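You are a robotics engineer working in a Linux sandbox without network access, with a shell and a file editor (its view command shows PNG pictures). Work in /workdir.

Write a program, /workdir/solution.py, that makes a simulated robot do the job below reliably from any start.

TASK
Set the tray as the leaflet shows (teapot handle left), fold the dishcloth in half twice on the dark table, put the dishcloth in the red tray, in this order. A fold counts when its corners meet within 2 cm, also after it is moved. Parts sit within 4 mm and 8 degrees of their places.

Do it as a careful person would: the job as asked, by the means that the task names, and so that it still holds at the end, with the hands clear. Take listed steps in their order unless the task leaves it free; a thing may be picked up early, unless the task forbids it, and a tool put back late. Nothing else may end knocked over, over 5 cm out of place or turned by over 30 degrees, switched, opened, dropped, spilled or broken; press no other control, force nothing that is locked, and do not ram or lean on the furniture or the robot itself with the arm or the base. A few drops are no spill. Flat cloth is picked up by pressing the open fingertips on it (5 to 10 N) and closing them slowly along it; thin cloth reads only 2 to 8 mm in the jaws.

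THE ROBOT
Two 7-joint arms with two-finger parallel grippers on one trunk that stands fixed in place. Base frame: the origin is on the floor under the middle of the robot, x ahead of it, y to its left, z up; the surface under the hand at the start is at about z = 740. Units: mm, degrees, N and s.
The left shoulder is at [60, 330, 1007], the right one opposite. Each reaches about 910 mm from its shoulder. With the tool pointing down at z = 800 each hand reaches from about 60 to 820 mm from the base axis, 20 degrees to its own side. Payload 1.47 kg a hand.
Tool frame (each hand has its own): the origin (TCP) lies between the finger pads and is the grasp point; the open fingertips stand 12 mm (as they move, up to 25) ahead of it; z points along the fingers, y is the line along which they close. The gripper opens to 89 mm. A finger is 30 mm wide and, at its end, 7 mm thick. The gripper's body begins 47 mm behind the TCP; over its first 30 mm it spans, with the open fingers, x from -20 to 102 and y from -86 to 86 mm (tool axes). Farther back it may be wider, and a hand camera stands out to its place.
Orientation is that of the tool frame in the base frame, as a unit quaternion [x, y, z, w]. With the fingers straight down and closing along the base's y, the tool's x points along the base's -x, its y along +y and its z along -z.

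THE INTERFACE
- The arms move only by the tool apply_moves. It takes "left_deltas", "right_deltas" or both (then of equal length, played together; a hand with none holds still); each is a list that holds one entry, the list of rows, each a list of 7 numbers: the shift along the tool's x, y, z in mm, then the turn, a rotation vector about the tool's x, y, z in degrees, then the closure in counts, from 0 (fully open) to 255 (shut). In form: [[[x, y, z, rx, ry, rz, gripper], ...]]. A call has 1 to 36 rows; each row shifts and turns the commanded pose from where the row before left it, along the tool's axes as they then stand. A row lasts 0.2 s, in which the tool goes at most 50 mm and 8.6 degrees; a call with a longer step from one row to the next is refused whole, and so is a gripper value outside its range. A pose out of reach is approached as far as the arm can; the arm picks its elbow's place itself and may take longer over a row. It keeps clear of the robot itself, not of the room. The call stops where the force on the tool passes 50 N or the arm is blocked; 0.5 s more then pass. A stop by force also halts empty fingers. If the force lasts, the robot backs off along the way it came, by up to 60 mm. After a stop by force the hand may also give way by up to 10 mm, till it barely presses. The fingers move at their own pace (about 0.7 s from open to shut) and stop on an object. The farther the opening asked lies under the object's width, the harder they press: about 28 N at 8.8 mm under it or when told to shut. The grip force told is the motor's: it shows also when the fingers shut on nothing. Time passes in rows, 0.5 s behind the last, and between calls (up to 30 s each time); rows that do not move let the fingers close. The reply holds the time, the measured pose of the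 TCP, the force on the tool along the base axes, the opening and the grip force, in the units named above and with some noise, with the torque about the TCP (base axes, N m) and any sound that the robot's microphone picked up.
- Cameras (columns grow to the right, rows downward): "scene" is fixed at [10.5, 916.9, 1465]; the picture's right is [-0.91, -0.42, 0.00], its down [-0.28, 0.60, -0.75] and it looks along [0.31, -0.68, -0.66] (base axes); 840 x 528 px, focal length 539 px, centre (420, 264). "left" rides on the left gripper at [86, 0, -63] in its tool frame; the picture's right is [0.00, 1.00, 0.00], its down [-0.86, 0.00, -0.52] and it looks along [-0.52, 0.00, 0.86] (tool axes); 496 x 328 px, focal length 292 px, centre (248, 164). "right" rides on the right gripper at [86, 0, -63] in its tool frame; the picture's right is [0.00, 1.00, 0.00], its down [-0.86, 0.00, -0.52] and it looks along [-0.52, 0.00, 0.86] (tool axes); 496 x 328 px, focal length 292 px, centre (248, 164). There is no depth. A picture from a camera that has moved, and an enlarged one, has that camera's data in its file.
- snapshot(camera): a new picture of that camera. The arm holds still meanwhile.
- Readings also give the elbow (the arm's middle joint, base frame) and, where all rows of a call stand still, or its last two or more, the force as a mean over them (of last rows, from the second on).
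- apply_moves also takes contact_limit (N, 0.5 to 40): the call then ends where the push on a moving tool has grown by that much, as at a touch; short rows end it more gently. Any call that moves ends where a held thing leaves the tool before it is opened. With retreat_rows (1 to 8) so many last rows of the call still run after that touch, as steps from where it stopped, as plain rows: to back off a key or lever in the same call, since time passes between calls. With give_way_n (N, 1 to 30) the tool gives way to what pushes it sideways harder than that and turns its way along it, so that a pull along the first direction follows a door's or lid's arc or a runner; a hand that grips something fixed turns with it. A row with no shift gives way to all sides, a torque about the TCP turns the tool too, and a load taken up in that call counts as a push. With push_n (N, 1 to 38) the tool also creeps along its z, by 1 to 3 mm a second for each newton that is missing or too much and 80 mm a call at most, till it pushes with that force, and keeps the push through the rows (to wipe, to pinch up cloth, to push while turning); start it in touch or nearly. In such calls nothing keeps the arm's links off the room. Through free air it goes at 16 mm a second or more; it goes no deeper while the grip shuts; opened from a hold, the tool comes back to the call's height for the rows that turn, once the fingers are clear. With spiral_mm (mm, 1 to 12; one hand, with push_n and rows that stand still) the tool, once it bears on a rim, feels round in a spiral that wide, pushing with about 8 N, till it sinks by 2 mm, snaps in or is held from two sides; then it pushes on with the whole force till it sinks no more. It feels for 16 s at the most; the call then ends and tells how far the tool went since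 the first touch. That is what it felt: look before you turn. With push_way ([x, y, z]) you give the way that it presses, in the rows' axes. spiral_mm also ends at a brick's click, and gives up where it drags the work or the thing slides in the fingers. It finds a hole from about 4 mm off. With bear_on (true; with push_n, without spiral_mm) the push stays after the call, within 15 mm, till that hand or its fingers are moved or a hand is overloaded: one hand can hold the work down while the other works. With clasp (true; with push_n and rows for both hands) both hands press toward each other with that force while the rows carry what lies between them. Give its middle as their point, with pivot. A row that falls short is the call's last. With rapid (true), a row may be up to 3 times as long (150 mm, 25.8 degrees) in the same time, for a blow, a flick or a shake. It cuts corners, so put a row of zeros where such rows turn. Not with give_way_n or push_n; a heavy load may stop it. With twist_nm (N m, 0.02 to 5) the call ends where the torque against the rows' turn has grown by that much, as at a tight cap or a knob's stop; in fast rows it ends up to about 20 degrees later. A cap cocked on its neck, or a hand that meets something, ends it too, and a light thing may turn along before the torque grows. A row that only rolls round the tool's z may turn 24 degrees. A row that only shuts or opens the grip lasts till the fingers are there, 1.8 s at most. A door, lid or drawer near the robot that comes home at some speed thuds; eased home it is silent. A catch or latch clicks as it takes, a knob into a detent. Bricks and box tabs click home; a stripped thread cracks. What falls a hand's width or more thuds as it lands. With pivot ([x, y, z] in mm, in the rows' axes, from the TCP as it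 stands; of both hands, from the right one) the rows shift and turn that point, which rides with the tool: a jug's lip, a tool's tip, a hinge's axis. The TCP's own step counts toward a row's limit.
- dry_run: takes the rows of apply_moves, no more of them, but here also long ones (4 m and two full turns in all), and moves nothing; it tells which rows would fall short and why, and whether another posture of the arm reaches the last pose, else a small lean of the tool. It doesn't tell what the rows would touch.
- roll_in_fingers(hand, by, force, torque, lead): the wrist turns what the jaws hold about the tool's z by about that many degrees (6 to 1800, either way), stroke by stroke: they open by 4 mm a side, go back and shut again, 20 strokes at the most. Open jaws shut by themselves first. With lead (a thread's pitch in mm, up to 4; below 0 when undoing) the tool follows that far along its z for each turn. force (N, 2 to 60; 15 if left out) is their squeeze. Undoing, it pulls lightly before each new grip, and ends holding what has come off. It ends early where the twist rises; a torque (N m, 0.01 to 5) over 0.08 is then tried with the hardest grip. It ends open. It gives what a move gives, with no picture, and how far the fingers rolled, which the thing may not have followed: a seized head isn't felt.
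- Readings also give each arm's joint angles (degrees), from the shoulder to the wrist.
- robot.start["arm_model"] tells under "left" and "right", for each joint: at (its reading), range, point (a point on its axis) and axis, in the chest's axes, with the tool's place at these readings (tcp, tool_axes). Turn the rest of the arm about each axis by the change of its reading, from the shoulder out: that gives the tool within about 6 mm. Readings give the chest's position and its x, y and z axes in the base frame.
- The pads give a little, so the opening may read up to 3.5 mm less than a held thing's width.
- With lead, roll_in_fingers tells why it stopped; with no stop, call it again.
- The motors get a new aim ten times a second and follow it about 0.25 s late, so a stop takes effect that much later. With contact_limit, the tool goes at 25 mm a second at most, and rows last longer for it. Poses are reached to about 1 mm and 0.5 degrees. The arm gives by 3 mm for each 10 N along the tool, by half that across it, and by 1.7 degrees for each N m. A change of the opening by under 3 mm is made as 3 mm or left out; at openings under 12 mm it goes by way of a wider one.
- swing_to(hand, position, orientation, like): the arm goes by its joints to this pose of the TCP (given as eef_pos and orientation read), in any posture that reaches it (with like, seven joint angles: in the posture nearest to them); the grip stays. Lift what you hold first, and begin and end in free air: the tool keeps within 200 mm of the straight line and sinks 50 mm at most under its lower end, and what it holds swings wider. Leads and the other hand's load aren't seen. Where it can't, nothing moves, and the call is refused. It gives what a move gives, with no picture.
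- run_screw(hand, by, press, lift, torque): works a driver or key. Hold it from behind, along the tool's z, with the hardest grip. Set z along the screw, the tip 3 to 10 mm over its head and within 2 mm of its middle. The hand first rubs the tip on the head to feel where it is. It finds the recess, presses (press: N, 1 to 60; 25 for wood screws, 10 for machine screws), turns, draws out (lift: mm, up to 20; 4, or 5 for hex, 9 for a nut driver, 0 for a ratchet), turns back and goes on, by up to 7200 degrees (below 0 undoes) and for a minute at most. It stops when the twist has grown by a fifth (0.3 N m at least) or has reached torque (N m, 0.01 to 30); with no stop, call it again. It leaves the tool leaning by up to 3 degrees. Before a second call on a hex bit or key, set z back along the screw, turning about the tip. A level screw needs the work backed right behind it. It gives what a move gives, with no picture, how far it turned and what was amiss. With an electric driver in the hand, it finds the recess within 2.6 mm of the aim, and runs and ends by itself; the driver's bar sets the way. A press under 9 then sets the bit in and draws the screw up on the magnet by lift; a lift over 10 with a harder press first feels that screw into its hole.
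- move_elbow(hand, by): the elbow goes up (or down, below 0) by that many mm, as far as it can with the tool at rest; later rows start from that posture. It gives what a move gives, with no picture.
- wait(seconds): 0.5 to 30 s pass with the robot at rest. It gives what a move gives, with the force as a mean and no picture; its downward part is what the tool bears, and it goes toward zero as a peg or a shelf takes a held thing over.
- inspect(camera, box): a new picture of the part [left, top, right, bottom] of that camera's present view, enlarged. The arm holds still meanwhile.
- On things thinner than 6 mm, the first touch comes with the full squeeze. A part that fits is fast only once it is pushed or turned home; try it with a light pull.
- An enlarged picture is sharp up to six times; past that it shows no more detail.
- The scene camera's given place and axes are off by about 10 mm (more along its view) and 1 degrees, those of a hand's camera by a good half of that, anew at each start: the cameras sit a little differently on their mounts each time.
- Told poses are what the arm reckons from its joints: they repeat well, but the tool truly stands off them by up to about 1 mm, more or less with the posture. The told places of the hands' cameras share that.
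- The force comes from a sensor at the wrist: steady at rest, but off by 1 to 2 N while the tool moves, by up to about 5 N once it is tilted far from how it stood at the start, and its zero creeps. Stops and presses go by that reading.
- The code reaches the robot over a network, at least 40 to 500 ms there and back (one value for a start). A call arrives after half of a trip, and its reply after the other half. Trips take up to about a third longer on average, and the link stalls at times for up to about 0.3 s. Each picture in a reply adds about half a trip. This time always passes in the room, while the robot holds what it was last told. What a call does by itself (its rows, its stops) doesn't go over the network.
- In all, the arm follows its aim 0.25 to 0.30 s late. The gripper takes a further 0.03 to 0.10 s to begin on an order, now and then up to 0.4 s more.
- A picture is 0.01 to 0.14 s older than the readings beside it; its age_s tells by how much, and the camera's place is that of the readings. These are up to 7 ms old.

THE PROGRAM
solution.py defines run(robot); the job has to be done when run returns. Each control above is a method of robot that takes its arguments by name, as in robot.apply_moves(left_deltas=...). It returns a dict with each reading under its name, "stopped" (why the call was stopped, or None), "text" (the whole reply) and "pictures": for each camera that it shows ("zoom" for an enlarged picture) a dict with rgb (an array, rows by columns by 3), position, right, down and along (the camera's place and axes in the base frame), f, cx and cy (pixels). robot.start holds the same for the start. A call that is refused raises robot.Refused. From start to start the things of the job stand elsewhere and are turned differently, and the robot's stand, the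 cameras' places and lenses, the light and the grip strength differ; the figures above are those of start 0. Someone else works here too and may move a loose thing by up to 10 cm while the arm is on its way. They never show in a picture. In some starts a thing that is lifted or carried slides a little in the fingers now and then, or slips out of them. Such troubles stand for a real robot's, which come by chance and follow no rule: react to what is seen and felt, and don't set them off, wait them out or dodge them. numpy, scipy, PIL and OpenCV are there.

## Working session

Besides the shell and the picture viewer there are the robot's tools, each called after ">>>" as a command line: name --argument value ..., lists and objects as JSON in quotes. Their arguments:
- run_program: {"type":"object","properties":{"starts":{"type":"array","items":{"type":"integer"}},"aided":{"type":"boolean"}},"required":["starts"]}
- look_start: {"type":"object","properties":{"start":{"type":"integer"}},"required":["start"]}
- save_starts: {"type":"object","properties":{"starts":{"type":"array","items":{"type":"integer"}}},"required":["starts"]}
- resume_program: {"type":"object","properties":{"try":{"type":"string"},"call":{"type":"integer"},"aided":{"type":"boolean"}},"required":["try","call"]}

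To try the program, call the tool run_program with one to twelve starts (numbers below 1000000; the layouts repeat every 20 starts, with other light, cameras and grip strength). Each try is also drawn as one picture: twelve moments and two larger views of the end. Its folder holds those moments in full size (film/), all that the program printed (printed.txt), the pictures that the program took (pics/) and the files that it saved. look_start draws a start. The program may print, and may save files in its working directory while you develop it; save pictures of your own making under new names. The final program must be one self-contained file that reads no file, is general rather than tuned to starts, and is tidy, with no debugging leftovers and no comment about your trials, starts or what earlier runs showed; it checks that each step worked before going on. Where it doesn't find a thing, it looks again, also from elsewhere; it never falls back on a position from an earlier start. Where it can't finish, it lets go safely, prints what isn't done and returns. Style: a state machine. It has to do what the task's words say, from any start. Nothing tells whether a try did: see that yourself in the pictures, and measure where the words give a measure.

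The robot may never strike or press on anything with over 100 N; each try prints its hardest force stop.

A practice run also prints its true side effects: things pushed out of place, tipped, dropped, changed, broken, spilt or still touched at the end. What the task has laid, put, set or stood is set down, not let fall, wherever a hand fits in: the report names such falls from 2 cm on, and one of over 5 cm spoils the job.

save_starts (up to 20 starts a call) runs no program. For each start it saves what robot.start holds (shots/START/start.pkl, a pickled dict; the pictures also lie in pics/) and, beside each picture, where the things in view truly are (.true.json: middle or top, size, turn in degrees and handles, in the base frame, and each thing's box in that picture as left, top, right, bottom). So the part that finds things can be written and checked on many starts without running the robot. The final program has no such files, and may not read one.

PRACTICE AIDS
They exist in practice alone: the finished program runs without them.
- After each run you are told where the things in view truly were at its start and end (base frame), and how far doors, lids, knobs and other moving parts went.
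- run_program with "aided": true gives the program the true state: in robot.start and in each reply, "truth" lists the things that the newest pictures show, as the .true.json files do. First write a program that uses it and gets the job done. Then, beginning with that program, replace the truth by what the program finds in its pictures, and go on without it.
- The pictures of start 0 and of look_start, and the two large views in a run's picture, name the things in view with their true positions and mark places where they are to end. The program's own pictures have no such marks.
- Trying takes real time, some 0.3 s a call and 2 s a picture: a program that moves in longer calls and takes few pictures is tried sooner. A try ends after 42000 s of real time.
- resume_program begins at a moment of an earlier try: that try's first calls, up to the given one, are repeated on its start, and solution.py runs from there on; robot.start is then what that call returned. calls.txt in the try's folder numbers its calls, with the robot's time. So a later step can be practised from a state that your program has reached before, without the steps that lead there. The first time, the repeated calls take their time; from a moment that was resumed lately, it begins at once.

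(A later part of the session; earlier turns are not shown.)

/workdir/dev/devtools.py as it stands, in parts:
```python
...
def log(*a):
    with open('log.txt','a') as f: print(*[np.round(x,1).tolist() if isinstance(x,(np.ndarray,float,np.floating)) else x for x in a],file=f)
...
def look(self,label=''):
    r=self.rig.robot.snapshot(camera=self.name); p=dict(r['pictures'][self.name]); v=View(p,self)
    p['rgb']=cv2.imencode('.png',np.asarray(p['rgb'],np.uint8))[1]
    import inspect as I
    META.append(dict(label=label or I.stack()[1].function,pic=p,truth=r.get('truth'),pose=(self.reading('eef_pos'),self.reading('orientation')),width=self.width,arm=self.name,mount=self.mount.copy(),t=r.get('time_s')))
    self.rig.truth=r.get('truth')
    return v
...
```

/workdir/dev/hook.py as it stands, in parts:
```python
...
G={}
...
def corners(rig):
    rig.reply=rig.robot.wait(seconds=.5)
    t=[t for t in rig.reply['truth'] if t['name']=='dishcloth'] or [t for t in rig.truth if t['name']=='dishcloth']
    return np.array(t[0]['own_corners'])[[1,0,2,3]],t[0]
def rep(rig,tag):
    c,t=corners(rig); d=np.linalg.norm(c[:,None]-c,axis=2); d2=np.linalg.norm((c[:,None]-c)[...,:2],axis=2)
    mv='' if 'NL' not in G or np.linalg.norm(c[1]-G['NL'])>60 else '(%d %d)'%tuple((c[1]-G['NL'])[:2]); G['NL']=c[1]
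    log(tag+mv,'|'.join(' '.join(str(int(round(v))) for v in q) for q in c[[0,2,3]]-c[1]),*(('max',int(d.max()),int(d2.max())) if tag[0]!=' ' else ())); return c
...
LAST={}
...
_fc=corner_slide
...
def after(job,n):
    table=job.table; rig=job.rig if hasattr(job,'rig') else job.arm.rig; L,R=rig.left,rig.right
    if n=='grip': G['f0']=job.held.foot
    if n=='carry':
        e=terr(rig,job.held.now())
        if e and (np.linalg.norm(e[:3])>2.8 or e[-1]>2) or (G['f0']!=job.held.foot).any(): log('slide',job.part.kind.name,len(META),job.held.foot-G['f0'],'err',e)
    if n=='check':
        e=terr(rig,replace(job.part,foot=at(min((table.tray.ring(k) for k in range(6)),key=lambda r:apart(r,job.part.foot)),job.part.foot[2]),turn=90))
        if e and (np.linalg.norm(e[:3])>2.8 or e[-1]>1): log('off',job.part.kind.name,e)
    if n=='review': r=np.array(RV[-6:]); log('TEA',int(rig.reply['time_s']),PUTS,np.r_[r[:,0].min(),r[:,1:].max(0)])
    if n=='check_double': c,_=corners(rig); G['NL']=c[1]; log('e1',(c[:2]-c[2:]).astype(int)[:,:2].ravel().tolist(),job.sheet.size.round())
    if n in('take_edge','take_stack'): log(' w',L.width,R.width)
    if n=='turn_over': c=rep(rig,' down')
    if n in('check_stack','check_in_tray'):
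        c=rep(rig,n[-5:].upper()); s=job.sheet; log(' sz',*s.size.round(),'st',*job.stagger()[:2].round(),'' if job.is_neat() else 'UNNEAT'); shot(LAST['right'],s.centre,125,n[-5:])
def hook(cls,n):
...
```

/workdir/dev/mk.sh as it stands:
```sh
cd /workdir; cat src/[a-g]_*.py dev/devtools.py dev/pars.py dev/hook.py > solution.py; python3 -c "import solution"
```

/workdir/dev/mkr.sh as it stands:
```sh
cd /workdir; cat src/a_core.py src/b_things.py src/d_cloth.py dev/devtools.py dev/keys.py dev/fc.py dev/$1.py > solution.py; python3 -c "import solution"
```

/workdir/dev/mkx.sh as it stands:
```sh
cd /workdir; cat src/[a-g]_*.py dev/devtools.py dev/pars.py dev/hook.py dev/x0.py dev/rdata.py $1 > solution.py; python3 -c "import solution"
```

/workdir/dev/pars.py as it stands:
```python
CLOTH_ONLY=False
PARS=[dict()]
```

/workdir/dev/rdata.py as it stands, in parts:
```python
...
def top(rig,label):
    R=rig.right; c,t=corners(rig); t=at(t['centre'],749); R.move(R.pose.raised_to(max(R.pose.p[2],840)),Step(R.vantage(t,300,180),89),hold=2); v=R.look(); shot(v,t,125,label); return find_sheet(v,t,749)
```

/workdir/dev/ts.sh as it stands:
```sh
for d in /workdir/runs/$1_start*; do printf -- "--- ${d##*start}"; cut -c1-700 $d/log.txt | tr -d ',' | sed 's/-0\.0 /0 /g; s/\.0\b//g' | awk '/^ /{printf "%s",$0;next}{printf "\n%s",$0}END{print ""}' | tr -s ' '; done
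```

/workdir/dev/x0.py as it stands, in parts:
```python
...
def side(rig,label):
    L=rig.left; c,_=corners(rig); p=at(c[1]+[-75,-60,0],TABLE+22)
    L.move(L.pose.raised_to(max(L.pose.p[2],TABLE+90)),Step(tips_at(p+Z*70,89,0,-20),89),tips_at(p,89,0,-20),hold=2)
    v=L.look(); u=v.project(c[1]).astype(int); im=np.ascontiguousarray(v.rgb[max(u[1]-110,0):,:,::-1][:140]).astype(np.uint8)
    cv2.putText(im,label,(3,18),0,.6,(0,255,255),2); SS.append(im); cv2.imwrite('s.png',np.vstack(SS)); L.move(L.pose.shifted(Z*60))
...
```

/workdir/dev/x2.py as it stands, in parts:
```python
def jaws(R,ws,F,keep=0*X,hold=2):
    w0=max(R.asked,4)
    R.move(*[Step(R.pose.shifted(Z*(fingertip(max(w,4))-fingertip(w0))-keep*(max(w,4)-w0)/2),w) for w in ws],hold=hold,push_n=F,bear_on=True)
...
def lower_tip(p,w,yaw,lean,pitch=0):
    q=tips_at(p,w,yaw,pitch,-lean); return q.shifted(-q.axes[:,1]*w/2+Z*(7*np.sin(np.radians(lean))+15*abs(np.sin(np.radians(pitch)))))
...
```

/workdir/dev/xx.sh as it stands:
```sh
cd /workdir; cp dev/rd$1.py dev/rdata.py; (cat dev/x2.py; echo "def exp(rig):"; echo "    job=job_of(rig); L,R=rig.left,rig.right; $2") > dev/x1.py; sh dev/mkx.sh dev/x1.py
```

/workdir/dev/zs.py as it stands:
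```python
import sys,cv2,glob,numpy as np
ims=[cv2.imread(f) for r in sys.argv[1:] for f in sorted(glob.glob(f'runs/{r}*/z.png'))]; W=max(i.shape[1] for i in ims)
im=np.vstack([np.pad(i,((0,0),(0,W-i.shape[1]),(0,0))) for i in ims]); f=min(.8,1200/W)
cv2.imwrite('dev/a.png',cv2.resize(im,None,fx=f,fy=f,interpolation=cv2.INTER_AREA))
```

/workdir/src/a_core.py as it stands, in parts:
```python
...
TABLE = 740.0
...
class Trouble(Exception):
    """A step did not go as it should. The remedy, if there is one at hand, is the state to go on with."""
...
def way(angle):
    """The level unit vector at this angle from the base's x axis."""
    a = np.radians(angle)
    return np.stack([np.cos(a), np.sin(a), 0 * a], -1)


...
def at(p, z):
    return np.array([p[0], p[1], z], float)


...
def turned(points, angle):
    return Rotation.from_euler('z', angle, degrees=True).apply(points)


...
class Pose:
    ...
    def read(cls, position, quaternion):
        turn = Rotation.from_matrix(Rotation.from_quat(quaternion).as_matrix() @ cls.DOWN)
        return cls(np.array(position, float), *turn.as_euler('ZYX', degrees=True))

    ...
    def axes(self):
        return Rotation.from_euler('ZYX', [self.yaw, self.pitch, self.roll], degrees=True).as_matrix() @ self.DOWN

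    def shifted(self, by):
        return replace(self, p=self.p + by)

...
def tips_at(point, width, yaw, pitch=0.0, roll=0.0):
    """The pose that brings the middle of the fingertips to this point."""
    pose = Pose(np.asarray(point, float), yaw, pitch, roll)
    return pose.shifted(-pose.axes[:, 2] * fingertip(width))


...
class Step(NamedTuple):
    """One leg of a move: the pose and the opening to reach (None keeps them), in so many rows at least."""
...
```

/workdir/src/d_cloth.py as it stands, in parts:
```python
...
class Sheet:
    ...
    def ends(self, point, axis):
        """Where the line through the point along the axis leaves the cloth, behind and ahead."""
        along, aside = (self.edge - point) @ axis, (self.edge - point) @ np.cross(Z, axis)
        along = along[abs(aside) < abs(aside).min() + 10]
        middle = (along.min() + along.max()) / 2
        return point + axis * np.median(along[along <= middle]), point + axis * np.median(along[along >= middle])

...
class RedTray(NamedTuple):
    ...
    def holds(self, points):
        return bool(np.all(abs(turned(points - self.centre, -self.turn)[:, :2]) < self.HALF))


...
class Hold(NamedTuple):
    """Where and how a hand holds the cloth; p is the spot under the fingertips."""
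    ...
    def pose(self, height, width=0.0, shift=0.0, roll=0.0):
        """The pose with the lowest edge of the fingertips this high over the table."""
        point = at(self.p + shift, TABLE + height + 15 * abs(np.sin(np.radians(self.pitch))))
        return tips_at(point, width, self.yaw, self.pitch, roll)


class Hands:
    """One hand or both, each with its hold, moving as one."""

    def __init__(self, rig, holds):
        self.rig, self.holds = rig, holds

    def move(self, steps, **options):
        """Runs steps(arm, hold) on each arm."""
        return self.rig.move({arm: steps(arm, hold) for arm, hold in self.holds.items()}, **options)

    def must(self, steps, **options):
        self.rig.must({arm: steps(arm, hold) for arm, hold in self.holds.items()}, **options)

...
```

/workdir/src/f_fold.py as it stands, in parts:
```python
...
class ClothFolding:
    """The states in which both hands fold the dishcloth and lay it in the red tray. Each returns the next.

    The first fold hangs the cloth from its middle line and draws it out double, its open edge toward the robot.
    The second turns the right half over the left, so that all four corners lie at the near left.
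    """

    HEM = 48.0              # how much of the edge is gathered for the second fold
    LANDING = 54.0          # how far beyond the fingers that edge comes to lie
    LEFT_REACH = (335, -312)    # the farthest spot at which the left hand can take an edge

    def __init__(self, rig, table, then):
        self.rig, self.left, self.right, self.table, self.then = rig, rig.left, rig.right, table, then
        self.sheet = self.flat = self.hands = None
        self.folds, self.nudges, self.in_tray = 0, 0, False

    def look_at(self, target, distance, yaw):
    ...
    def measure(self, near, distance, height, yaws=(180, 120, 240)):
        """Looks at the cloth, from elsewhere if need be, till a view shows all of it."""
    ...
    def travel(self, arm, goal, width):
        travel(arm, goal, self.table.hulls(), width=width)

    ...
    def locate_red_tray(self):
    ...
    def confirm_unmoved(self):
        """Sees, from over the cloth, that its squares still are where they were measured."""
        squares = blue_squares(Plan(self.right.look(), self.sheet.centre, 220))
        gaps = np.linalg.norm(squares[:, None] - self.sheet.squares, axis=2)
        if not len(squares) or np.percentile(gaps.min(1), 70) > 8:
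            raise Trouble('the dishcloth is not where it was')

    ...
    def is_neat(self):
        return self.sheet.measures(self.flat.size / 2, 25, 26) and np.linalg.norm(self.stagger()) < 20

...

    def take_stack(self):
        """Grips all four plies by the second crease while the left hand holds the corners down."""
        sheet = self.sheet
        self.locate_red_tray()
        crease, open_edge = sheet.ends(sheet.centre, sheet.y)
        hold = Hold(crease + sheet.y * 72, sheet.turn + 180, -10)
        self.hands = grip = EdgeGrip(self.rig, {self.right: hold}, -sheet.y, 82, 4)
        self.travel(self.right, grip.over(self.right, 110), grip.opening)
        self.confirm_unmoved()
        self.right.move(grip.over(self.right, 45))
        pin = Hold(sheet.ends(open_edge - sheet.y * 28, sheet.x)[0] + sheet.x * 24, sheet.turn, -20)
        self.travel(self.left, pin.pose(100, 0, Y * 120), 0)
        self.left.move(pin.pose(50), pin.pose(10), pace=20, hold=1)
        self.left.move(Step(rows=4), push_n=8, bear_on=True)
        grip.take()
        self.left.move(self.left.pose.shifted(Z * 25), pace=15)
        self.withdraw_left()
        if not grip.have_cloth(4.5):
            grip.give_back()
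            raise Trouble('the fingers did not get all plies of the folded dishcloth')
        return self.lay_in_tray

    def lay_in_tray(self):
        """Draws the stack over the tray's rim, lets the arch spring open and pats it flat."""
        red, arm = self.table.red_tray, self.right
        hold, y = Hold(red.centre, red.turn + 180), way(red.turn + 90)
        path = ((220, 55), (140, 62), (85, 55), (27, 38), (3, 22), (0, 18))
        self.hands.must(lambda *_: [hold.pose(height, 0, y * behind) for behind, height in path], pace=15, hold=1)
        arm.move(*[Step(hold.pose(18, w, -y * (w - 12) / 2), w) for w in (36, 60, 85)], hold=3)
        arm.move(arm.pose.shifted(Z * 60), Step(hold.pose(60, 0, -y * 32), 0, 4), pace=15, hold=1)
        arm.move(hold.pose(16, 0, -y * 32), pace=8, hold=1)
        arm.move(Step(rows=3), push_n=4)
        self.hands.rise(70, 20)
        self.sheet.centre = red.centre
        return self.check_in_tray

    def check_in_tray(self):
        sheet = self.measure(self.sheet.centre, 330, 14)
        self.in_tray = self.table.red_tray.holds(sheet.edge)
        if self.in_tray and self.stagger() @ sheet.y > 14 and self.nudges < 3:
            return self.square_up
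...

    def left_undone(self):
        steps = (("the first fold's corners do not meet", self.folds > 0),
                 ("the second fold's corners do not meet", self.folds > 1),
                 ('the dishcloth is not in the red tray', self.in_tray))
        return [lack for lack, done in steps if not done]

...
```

View /workdir/dev/a.png

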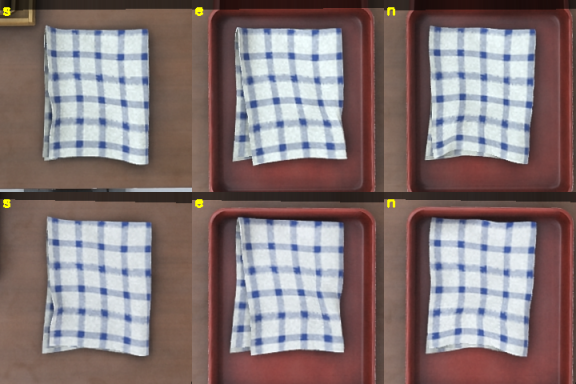

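```bash
cd /workdir && awk 'f{print} /^    R=rig.right; c,t=corners\(rig\); t=at/{f=1}' runs/074_start138/solution.py; sh dev/ts.sh 074;  sh dev/xx.sh 138 "spat(job,top(rig,'s'),pin=False,dx=-55); lay(job); nip(job)"
```

```text
def lower_tip(p,w,yaw,lean,pitch=0):
    q=tips_at(p,w,yaw,pitch,-lean); return q.shifted(-q.axes[:,1]*w/2+Z*(7*np.sin(np.radians(lean))+15*abs(np.sin(np.radians(pitch)))))
def spat(job,s,path,dx=0,pin=True):
    rig=job.rig; L,R=rig.left,rig.right; cr,oe=s.ends(s.centre+s.x*dx,s.y); yaw=s.turn+180
    f=lambda u,z,l,w: Step(lower_tip(at(cr+s.y*u,TABLE+z),w,yaw,l),w)
    job.travel(R,f(-10,45,5,80).pose,80)
    if pin:
        p = Hold(s.ends(oe - s.y * 28, s.x)[0] + s.x * 22, s.turn-25, -28); job.travel(L, p.pose(100, 0, Y * 120), 0)
        L.move(p.pose(50), p.pose(10), pace=20, hold=1); L.move(Step(rows=4), push_n=8, bear_on=True)
    R.move(f(-10,4,5,80),pace=10,hold=2); R.move(Step(rows=5),push_n=4,bear_on=True); log('z',R.pose.p[2]-f(-10,0,5,80).pose.p[2])
    R.move(R.pose.shifted(s.y*path[0]),pace=4,push_n=4,bear_on=True); L.look()
    for q in path[1:]: R.move(f(*q),pace=5,hold=1); L.look()
    R.move(f(*q[:3],8),Step(width=0),pace=4,hold=3); L.look(); log(' w',R.width); rep(rig,' grip')
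    if pin: L.move(L.pose.shifted(Z * 25), pace=15); job.withdraw_left()
    return q
def lay(job,H=70):
    rig=job.rig; R=rig.right; red=job.table.red_tray; y=way(red.turn+90)
    f=lambda u,z,l,w=6: lower_tip(red.centre+y*u+Z*z,w,red.turn+180,l)
    R.move(f(200,H,45),pace=12,hold=1); rep(rig,' P'); L.look(); R.move(f(20,H,45),pace=12,hold=1); rep(rig,' P'); R.move(f(-35,H-15,40),pace=12,hold=1); rep(rig,' P')
    R.move(f(-40,10,25),pace=8,hold=1); rep(rig,' down'); R.move(Step(f(-48,10,25,35),35,3),Step(f(-62,30,20,45),45),f(-65,70,10,45),pace=6,hold=1); rep(rig,'END'); return top(rig,'e')
def exp(rig):
    job=job_of(rig); s=top(rig,'s')
    spat(job,s,(18,(16,14,8,70),(28,28,10,60),(34,28,10,55),(36,8,10,50))); lay(job)
--- 138
z -1 w 3.2 grip 7 1 5|7 -8 5|12 -3 -1 P 7 0 9|-1 -11 5|11 -4 -1
Traceback (most recent call last): File "solution.py" line 1811 in run try: exp(rig) ~~~^^^^^ File "solution.py" line 1850 in exp spat(jobs(18(1614870)(28281060)(34281055)(3681050))); lay(job) ~~~^^^^^ File "solution.py" line 1846 in lay R.move(f(200H45)pace=12hold=1); rep(rig' P'); L.look(); R.move(f(20H45)pace=12hold=1); rep(rig' P'); R.move(f(-35H-1540)pace=12hold=1); rep(rig' P') ^
NameError: name 'L' is not defined
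```

>>> resume_program --try "062_start138" --call 244 --aided true

```text
start 138: the program ran to its end; ended at 521 s after 42 calls; force stops 0; side effects: none; picture: runs/081_start138/film.png
truly, at the start (base frame, mm): clay teapot middle [393.0, 223.0, 772.0], turned -93.0 degrees; tea strainer middle [355.0, 73.0, 758.0], turned 76.0 degrees; teapot lid middle [366.0, -45.0, 756.0], turned 94.0 degrees; green tea caddy middle [455.0, 119.0, 775.0], turned 0.0 degrees; caddy lid middle [442.0, -32.0, 750.0], turned 90.0 degrees; tasting cup middle [500.0, 327.0, 765.0], turned 2.0 degrees; tasting cup middle [337.0, 438.0, 765.0], turned -24.0 degrees; tasting cup middle [567.0, 440.0, 765.0], turned 68.0 degrees; tasting cup middle [484.0, 415.0, 765.0], turned -104.0 degrees; dishcloth middle [469.0, -234.0, 741.0], its own corners [[301.0, -83.0, 741.0], [287.0, -356.0, 741.0], [630.0, -379.0, 741.0], [643.0, -105.0, 742.0]], 100% lying open; dark table top [630.0, -100.0, 740.0], turned -90.0 degrees; towel basket top [500.0, -500.0, 745.0], turned -90.0 degrees; bamboo tea tray middle [585.0, 125.0, 748.0], turned -90.0 degrees; red tray middle [500.0, -500.0, 755.0], turned -90.0 degrees; tea tray leaflet middle [824.0, 104.0, 873.0], turned -81.0 degrees
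truly, at the end (base frame, mm): clay teapot middle [632.0, 172.0, 780.0], turned -179.0 degrees; tea strainer middle [620.0, 146.0, 796.0], turned 95.0 degrees; teapot lid middle [621.0, 146.0, 823.0], turned 124.0 degrees; green tea caddy middle [626.0, 37.0, 783.0], turned -9.0 degrees; caddy lid middle [626.0, 37.0, 814.0], turned 92.0 degrees; tasting cup middle [533.0, 30.0, 773.0], turned -29.0 degrees; tasting cup middle [533.0, 221.0, 773.0], turned 47.0 degrees; tasting cup middle [533.0, 158.0, 773.0], turned 8.0 degrees; tasting cup middle [533.0, 94.0, 773.0], turned 146.0 degrees; dishcloth middle [528.0, -482.0, 751.0], its own corners [[433.0, -429.0, 748.0], [442.0, -428.0, 755.0], [442.0, -448.0, 771.0], [444.0, -431.0, 746.0]], 27% lying open; dark table top [630.0, -100.0, 740.0], turned -90.0 degrees; towel basket top [500.0, -500.0, 745.0], turned -90.0 degrees; red tray middle [500.0, -500.0, 755.0], turned -90.0 degrees; bamboo tea tray middle [585.0, 125.0, 748.0], turned -90.0 degrees
```

```bash
cd /workdir && sh dev/xx.sh 138 "spat(job,top(rig,'s'),(34,(30,9,15,55)),15,pin=False); lay(job,((170,42,15),(95,42,15),(20,38,15),(-42,25,20))); nip(job)"
```

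```text
(no output)
```

>>> resume_program --try "062_start138" --call 244 --aided true

```text
start 138: the program ran to its end; ended at 520 s after 42 calls; force stops 0; side effects: none; picture: runs/082_start138/film.png
truly, at the start (base frame, mm): clay teapot middle [393.0, 223.0, 772.0], turned -93.0 degrees; tea strainer middle [355.0, 73.0, 758.0], turned 76.0 degrees; teapot lid middle [366.0, -45.0, 756.0], turned 94.0 degrees; green tea caddy middle [455.0, 119.0, 775.0], turned 0.0 degrees; caddy lid middle [442.0, -32.0, 750.0], turned 90.0 degrees; tasting cup middle [500.0, 327.0, 765.0], turned 2.0 degrees; tasting cup middle [337.0, 438.0, 765.0], turned -24.0 degrees; tasting cup middle [567.0, 440.0, 765.0], turned 68.0 degrees; tasting cup middle [484.0, 415.0, 765.0], turned -104.0 degrees; dishcloth middle [469.0, -234.0, 741.0], its own corners [[301.0, -83.0, 741.0], [287.0, -356.0, 741.0], [630.0, -379.0, 741.0], [643.0, -105.0, 742.0]], 100% lying open; dark table top [630.0, -100.0, 740.0], turned -90.0 degrees; towel basket top [500.0, -500.0, 745.0], turned -90.0 degrees; bamboo tea tray middle [585.0, 125.0, 748.0], turned -90.0 degrees; red tray middle [500.0, -500.0, 755.0], turned -90.0 degrees; tea tray leaflet middle [824.0, 104.0, 873.0], turned -81.0 degrees
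truly, at the end (base frame, mm): clay teapot middle [632.0, 172.0, 780.0], turned -179.0 degrees; tea strainer middle [620.0, 146.0, 796.0], turned 95.0 degrees; teapot lid middle [621.0, 146.0, 823.0], turned 124.0 degrees; green tea caddy middle [626.0, 37.0, 783.0], turned -9.0 degrees; caddy lid middle [626.0, 37.0, 814.0], turned 92.0 degrees; tasting cup middle [533.0, 30.0, 773.0], turned -29.0 degrees; tasting cup middle [533.0, 221.0, 773.0], turned 47.0 degrees; tasting cup middle [533.0, 158.0, 773.0], turned 8.0 degrees; tasting cup middle [533.0, 94.0, 773.0], turned 146.0 degrees; dishcloth middle [514.0, -498.0, 750.0], its own corners [[432.0, -427.0, 742.0], [440.0, -432.0, 752.0], [435.0, -454.0, 749.0], [444.0, -430.0, 741.0]], 22% lying open; dark table top [630.0, -100.0, 740.0], turned -90.0 degrees; towel basket top [501.0, -642.0, 745.0], turned -91.0 degrees; red tray middle [501.0, -642.0, 755.0], turned -91.0 degrees; bamboo tea tray middle [585.0, 125.0, 748.0], turned -90.0 degrees
```

```bash
cd /workdir && sh dev/ts.sh 081; sh dev/ts.sh 082; python3 dev/zs.py 081 082
```

```text
--- 138
S 7 0 10|5 -9 13|11 -2 -1 max 16 11 w 12.8 grip(0 3) 7 0 10|2 -16 15|12 -2 -1 P 6 5 4|13 -12 3|10 6 -1 P(10 -55) 7 3 5|11 -16 3|12 4 -1 P 8 11 10|6 -3 33|13 -1 -2 P(-3 -49) 9 0 9|8 -20 7|12 -2 -1
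END(0 2) 9 0 8|7 -20 6|12 -2 -2 max 22 21
nip [0 19] w 2.8 on(-2 -3) 9 1 6|16 -8 5|11 -2 -2
NIP(1 6) 9 1 7|9 -19 23|11 -2 -2 max 31 21
--- 138
S 7 0 10|5 -9 13|11 -2 -1 max 16 11 w 3.6 grip(0 6) 8 -6 11|6 -25 8|11 -2 -1 P 8 -6 10|7 -25 8|12 -2 -1 P 8 -5 10|7 -24 7|12 -2 -1 P 8 -5 9|7 -25 7|12 -2 -2 P(3 -58) 8 -5 9|6 -25 8|12 -2 -2
STOP 481.8 the move fell short [('right' [501 -552 794] [-95 68 76 106 -45 71 -4])] []
STOP 485.5 the move fell short [('right' [499 -547 818] [-95 58 78 114 -52 68 6])] []
END(1 5) 8 -6 9|4 -25 9|12 -3 -2 max 26 25
nip [3 22] w 0 on(1 -1) 8 -4 9|3 -27 4|12 -2 -2
NIP(1 5) 8 -5 10|3 -27 7|12 -3 -1 max 28 27
```

View /workdir/dev/a.png

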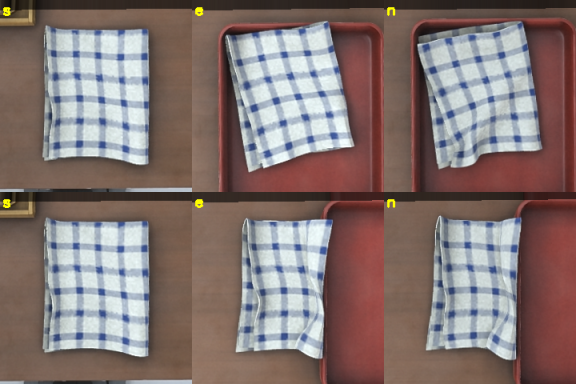

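```bash
cd /workdir && grep -n snapshot runs/079_start138/calls.txt | tail -n 3 | cut -d: -f2 | tr '\n' ';'; grep snapshot runs/080_start144/calls.txt | tail -n 2 | tr '\n' ';';  grep snapshot runs/081_start138/calls.txt | tail -n 2 | tr '\n' ';'; cat >> dev/x2.py <<'E'
def coax(job,w0,w1,F=4,drop=1.5,dx=20,dy=8,z0=12):
    rig=job.rig; R=rig.right; c,_=corners(rig); h=Hold(c[0]+[dx,-dy-w0/2,0],180); roll=np.degrees(drop/(w0+7))
    job.travel(R,h.pose(50,w0,0,roll),w0); R.move(h.pose(z0+8,w0,0,roll),pace=8,hold=1); R.move(Step(rows=6),push_n=F,bear_on=True)
    jaws(R,np.linspace(w0,w1,5)[1:],F,Y); rep(rig,' on'); R.move(R.pose.shifted(Z*50),pace=10,hold=1); rep(rig,'COAX %d %d %d'%(w0,w1,F))
E
sh dev/xx.sh 138 "rep(rig,'S'); coax(job,36,18); top(rig,'a'); coax(job,18,36); top(rig,'b'); coax(job,44,26,8); top(rig,'c'); coax(job,30,20,8); top(rig,'d')"
```

```text
257 463.3 s snapshot;272 490.2 s snapshot;286 515.4 s snapshot;307 518.6 s snapshot;321 547.1 s snapshot;272 491.0 s snapshot;286 520.6 s snapshot;
```

>>> resume_program --try "079_start138" --call 272 --aided true

```text
start 138: the program ran to its end; ended at 560 s after 47 calls; force stops 1, the hardest at 50 N; side effects: none; picture: runs/083_start138/film.png
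truly, at the start (base frame, mm): clay teapot middle [393.0, 223.0, 772.0], turned -93.0 degrees; tea strainer middle [355.0, 73.0, 758.0], turned 76.0 degrees; teapot lid middle [366.0, -45.0, 756.0], turned 94.0 degrees; green tea caddy middle [455.0, 119.0, 775.0], turned 0.0 degrees; caddy lid middle [442.0, -32.0, 750.0], turned 90.0 degrees; tasting cup middle [500.0, 327.0, 765.0], turned 2.0 degrees; tasting cup middle [337.0, 438.0, 765.0], turned -24.0 degrees; tasting cup middle [567.0, 440.0, 765.0], turned 68.0 degrees; tasting cup middle [484.0, 415.0, 765.0], turned -104.0 degrees; dishcloth middle [469.0, -234.0, 741.0], its own corners [[301.0, -83.0, 741.0], [287.0, -356.0, 741.0], [630.0, -379.0, 741.0], [643.0, -105.0, 742.0]], 100% lying open; dark table top [630.0, -100.0, 740.0], turned -90.0 degrees; towel basket top [500.0, -500.0, 745.0], turned -90.0 degrees; bamboo tea tray middle [585.0, 125.0, 748.0], turned -90.0 degrees; red tray middle [500.0, -500.0, 755.0], turned -90.0 degrees; tea tray leaflet middle [824.0, 104.0, 873.0], turned -81.0 degrees
truly, at the end (base frame, mm): clay teapot middle [632.0, 172.0, 780.0], turned -179.0 degrees; tea strainer middle [620.0, 146.0, 796.0], turned 95.0 degrees; teapot lid middle [621.0, 146.0, 823.0], turned 124.0 degrees; green tea caddy middle [626.0, 37.0, 783.0], turned -9.0 degrees; caddy lid middle [626.0, 37.0, 814.0], turned 92.0 degrees; tasting cup middle [533.0, 30.0, 773.0], turned -29.0 degrees; tasting cup middle [533.0, 221.0, 773.0], turned 47.0 degrees; tasting cup middle [533.0, 158.0, 773.0], turned 8.0 degrees; tasting cup middle [533.0, 94.0, 773.0], turned 146.0 degrees; dishcloth middle [511.0, -483.0, 749.0], its own corners [[433.0, -406.0, 748.0], [440.0, -407.0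, 754.0], [430.0, -426.0, 759.0], [443.0, -416.0, 746.0]], 28% lying open; dark table top [630.0, -100.0, 740.0], turned -90.0 degrees; towel basket top [500.0, -500.0, 745.0], turned -90.0 degrees; red tray middle [500.0, -500.0, 755.0], turned -90.0 degrees; bamboo tea tray middle [585.0, 125.0, 748.0], turned -90.0 degrees
```

```bash
cd /workdir && sh dev/ts.sh 083; python3 dev/zs.py 083
```

```text
--- 138
S 8 -3 9|-3 -27 8|12 -4 -2 max 29 27 on(1 2) 9 -2 1|-1 -17 14|12 -4 -2
COAX 36 18 4(1 4) 8 -4 8|0 -19 13|12 -5 -2 max 23 19 on(1 -3) 8 -1 0|-1 -28 6|11 -5 -2
COAX 18 36 4(-1 0) 6 -3 7|-2 -24 10|11 -5 -2 max 26 24 on(1 -2) 8 0 2|2 -17 31|12 -3 -1
COAX 44 26 8(4 17) 6 -1 6|-3 -20 11|9 -10 -2 max 23 21
STOP 548.5 stopped in row 5 (right hand): the force on the tool passed its limit at 50 N (the readings are from after the stop); th [('right' [458 -429 788] [-94 48 82 136 -64 57 32])] [] on(0 0) 7 -1 6|-3 -20 11|10 -10 -2
COAX 30 20 8(0 0) 7 -1 6|-3 -20 11|10 -10 -2 max 23 21
```

View /workdir/dev/a.png

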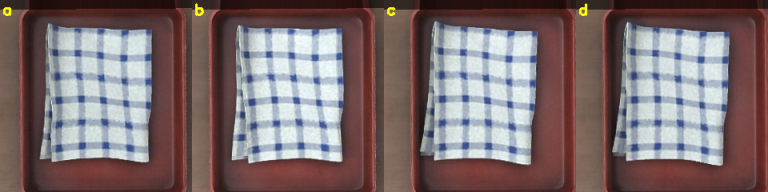

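```bash
cd /workdir && cat >> dev/x2.py <<'E'
def beak(job,s,path=((-14,34),(4,14),(17,0)),l=42,dx=-10):
    rig=job.rig; L,R=rig.left,rig.right; cr,oe=s.ends(s.centre+s.x*dx,s.y); yaw=s.turn+180; rep(rig,'S')
    f=lambda u,w,z: Step(lower_tip(at(cr+s.y*u,TABLE+z),max(w,4),yaw,l),w)
    job.travel(R,f(*path[0],45).pose,path[0][1])
    R.move(f(*path[0],4),pace=10,hold=2); R.move(f(*path[0],-6),pace=1,contact_limit=3); z=R.pose.p[2]-f(*path[0],0).pose.p[2]+.8
    R.move(*[f(*p,z) for p in path],pace=3,hold=3); R.look(); log(' z',z,'w',R.width); rep(rig,' grip'); G['dx']=dx
def lay(job,path=((190,55,42),(95,60,42),(20,55,42),(-45,40,30),(-60,20,15)),end=-60):
    rig=job.rig; R=rig.right; red=job.table.red_tray; y=way(red.turn+90)
    f=lambda u,z,l,w=4: lower_tip(red.centre+y*u+Z*z+X*G['dx']*1.5,w,red.turn+180,l)
    for k,p in enumerate(path):
        R.move(f(*p),pace=12,hold=1)
        if k in(0,3): rep(rig,' P')
    R.move(f(end,12,15),pace=8,hold=1); R.move(Step(f(end,12,15,25),25,3),f(end-15,35,15,25),f(end-20,70,10,25),pace=6,hold=1); c=rep(rig,'END'); log(' NL',c[1]-red.centre); return top(rig,'e')
E
sh dev/xx.sh 138 "beak(job,top(rig,'s')); lay(job)"
```

```text
(no output)
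```

>>> resume_program --try "062_start138" --call 244 --aided true

```text
start 138: the program ran to its end; ended at 486 s after 25 calls; force stops 0; side effects: none; picture: runs/084_start138/film.png
truly, at the start (base frame, mm): clay teapot middle [393.0, 223.0, 772.0], turned -93.0 degrees; tea strainer middle [355.0, 73.0, 758.0], turned 76.0 degrees; teapot lid middle [366.0, -45.0, 756.0], turned 94.0 degrees; green tea caddy middle [455.0, 119.0, 775.0], turned 0.0 degrees; caddy lid middle [442.0, -32.0, 750.0], turned 90.0 degrees; tasting cup middle [500.0, 327.0, 765.0], turned 2.0 degrees; tasting cup middle [337.0, 438.0, 765.0], turned -24.0 degrees; tasting cup middle [567.0, 440.0, 765.0], turned 68.0 degrees; tasting cup middle [484.0, 415.0, 765.0], turned -104.0 degrees; dishcloth middle [469.0, -234.0, 741.0], its own corners [[301.0, -83.0, 741.0], [287.0, -356.0, 741.0], [630.0, -379.0, 741.0], [643.0, -105.0, 742.0]], 100% lying open; dark table top [630.0, -100.0, 740.0], turned -90.0 degrees; towel basket top [500.0, -500.0, 745.0], turned -90.0 degrees; bamboo tea tray middle [585.0, 125.0, 748.0], turned -90.0 degrees; red tray middle [500.0, -500.0, 755.0], turned -90.0 degrees; tea tray leaflet middle [824.0, 104.0, 873.0], turned -81.0 degrees
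truly, at the end (base frame, mm): clay teapot middle [632.0, 172.0, 780.0], turned -179.0 degrees; tea strainer middle [620.0, 146.0, 796.0], turned 95.0 degrees; teapot lid middle [621.0, 146.0, 823.0], turned 124.0 degrees; green tea caddy middle [626.0, 37.0, 783.0], turned -9.0 degrees; caddy lid middle [626.0, 37.0, 814.0], turned 92.0 degrees; tasting cup middle [533.0, 30.0, 773.0], turned -29.0 degrees; tasting cup middle [533.0, 221.0, 773.0], turned 47.0 degrees; tasting cup middle [533.0, 158.0, 773.0], turned 8.0 degrees; tasting cup middle [533.0, 94.0, 773.0], turned 146.0 degrees; dishcloth middle [494.0, -502.0, 749.0], its own corners [[408.0, -431.0, 748.0], [418.0, -434.0, 757.0], [417.0, -443.0, 762.0], [418.0, -437.0, 746.0]], 26% lying open; dark table top [630.0, -100.0, 740.0], turned -90.0 degrees; towel basket top [500.0, -500.0, 745.0], turned -90.0 degrees; red tray middle [500.0, -500.0, 755.0], turned -90.0 degrees; bamboo tea tray middle [585.0, 125.0, 748.0], turned -90.0 degrees
```

```bash
cd /workdir && sh dev/xx.sh 144 "beak(job,top(rig,'s'),((-14,34),(8,16),(25,0))); lay(job)"
```

```text
(no output)
```

>>> resume_program --try "062_start144" --call 273 --aided true

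```text
start 144: the program ran to its end; ended at 496 s after 25 calls; force stops 0; side effects: none; picture: runs/085_start144/film.png
truly, at the start (base frame, mm): clay teapot middle [306.0, 282.0, 772.0], turned 1.0 degrees; tea strainer middle [260.0, 161.0, 758.0], turned 88.0 degrees; teapot lid middle [259.0, 69.0, 756.0], turned 83.0 degrees; green tea caddy middle [342.0, 138.0, 775.0], turned 87.0 degrees; caddy lid middle [339.0, 51.0, 750.0], turned 96.0 degrees; tasting cup middle [383.0, 508.0, 765.0], turned -138.0 degrees; tasting cup middle [430.0, 422.0, 765.0], turned 107.0 degrees; tasting cup middle [284.0, 417.0, 765.0], turned 106.0 degrees; tasting cup middle [510.0, 487.0, 765.0], turned 70.0 degrees; dishcloth middle [372.0, -136.0, 741.0], its own corners [[195.0, 4.0, 741.0], [198.0, -269.0, 741.0], [541.0, -270.0, 741.0], [537.0, 3.0, 742.0]], 100% lying open; dark table top [530.0, 0.0, 740.0], turned -90.0 degrees; bamboo tea tray middle [485.0, 225.0, 748.0], turned -90.0 degrees; tea tray leaflet middle [685.0, 293.0, 873.0], turned -90.0 degrees; red tray middle [400.0, -400.0, 755.0], turned -90.0 degrees
truly, at the end (base frame, mm): clay teapot middle [533.0, 271.0, 780.0], turned 179.0 degrees; teapot lid middle [520.0, 245.0, 823.0], turned -177.0 degrees; green tea caddy middle [526.0, 137.0, 783.0], turned 48.0 degrees; caddy lid middle [526.0, 137.0, 814.0], turned 126.0 degrees; tasting cup middle [432.0, 320.0, 773.0], turned -78.0 degrees; tasting cup middle [434.0, 129.0, 773.0], turned 67.0 degrees; tasting cup middle [434.0, 193.0, 773.0], turned -14.0 degrees; tasting cup middle [432.0, 257.0, 773.0], turned 1.0 degrees; dishcloth middle [396.0, -403.0, 749.0], its own corners [[312.0, -329.0, 748.0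], [321.0, -333.0, 756.0], [320.0, -343.0, 759.0], [322.0, -336.0, 746.0]], 27% lying open; dark table top [530.0, 0.0, 740.0], turned -90.0 degrees; towel basket top [400.0, -400.0, 745.0], turned -90.0 degrees; red tray middle [400.0, -400.0, 755.0], turned -90.0 degrees; bamboo tea tray middle [485.0, 225.0, 748.0], turned -90.0 degrees; tea tray leaflet middle [685.0, 293.0, 873.0], turned -90.0 degrees
```

```bash
cd /workdir && sh dev/ts.sh 084; sh dev/ts.sh 085; python3 dev/zs.py 084 085
```

```text
--- 138
S 7 0 10|5 -9 13|11 -2 -1 max 16 11 z -0.1 w 3.6 grip(1 5) 7 0 10|5 -10 13|11 -2 -1 P 8 0 10|7 -9 13|11 -1 -1 P 9 -3 9|8 -11 14|9 -5 -2
END(0 -4) 10 -3 9|9 -12 14|10 -6 -2 max 20 15 NL [-92 69 8]
--- 144
S 8 -2 9|12 -11 10|11 -4 -1 max 19 16 z -0.3 w 3.6 grip(4 17) 9 -3 9|10 -11 11|12 -5 -1 P 9 -2 9|11 -10 10|12 -4 -1 P 9 -3 8|9 -13 11|10 -7 -2
END(1 -10) 9 -4 8|8 -14 11|10 -7 -2 max 19 16 NL [-88 71 8]
```

View /workdir/dev/a.png

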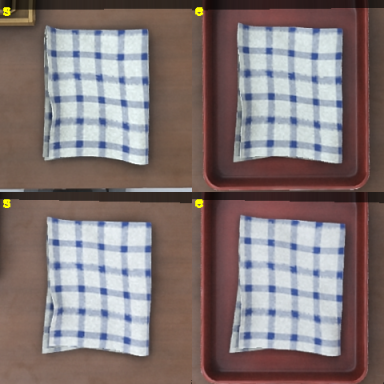

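```bash
cd /workdir && python3 - <<'E'
import re
p='src/f_fold.py'; s=open(p).read()
a=s.index("    def take_stack(self):"); b=s.index("    def left_undone(self):")
s=s[:a]+'''    def take_stack(self):
        """Takes the second crease by its faces. The jaws shut evenly on its loop, so that no ply is dragged."""
        sheet, arm = self.sheet, self.right
        self.locate_red_tray()
        crease = sheet.ends(sheet.centre - sheet.x * 10, sheet.y)[0]

        def step(depth, width, height):
            return Step(leaning(at(crease + sheet.y * depth, TABLE + height), width, sheet.turn + 180, 42), width)

        self.travel(arm, step(-14, 34, 80).pose, 34)
        self.confirm_unmoved()
        arm.must(step(-14, 34, 6), pace=15, hold=2)
        arm.move(step(-14, 34, -6), pace=1, contact_limit=3)
        level = arm.pose.p[2] - step(-14, 34, 0).pose.p[2] + 0.8
        arm.move(step(-14, 34, level), step(5, 15, level), step(20, 0, level), pace=3, hold=3)
        if arm.width < 2:
            raise Trouble('the fingers did not get hold of the folded dishcloth')
        return self.lay_in_tray

    def lay_in_tray(self):
        """Draws the stack over the tray's rim and sets its crease down by the far side."""
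        red, arm = self.table.red_tray, self.right

        def pose(behind, height, lean, width=0):
            return leaning(red.centre + turned([-12, behind, height], red.turn), width, red.turn + 180, lean)

        arm.must(pose(190, 58, 42), pose(95, 62, 42), pose(20, 56, 42), pose(-45, 42, 30), pace=12, hold=1)
        arm.move(pose(-60, 22, 15), pose(-60, 12, 15), pace=5, contact_limit=8)
        arm.move(Step(arm.pose.shifted(pose(0, 0, 15, 25).p - pose(0, 0, 15).p), 25, 3),
                 pose(-73, 40, 15, 25), pose(-80, 80, 10, 25), pace=6, hold=1)
        self.sheet.centre = red.centre
        return self.check_in_tray

    def check_in_tray(self):
        sheet = self.measure(self.sheet.centre, 330, 14)
        self.in_tray = self.locate_red_tray().holds(sheet.edge)
        self.folds = min(self.folds, 1 + self.is_neat())
        return self.then

'''+s[b:]
s=s.replace("LANDING = 54.0 ","LANDING = 50.0 ")
open(p,'w').write(s)
p='src/d_cloth.py'; s=open(p).read()
s=s.replace('''class Hands:
''','''def leaning(point, width, yaw, lean):
    """The pose of a hand that leans to one side, with its lower fingertip resting on the point."""
    width = max(width, 4)
    pose = tips_at(point, width, yaw, roll=-lean)
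    return pose.shifted(Z * 7 * np.sin(np.radians(lean)) - pose.axes[:, 1] * width / 2)


class Hands:
''')
open(p,'w').write(s)
p='dev/hook.py'; s=open(p).read()
s=s.replace("    if n=='turn_over': c=rep(rig,' down')\n","""    if n=='turn_over':
        s=job.sheet; log(' cr',_fc(LAST['left'],at(job.hands.holds[L].p+s.y*(job.LANDING-10-137)-s.x*27,748),-s.x,-s.y)[:2].round()); c=rep(rig,' down')
""")
open(p,'w').write(s)
E
printf 'CLOTH_ONLY=True\nPARS=[dict()]\n' > dev/pars.py; sh dev/mk.sh
```

```text
(no output)
```

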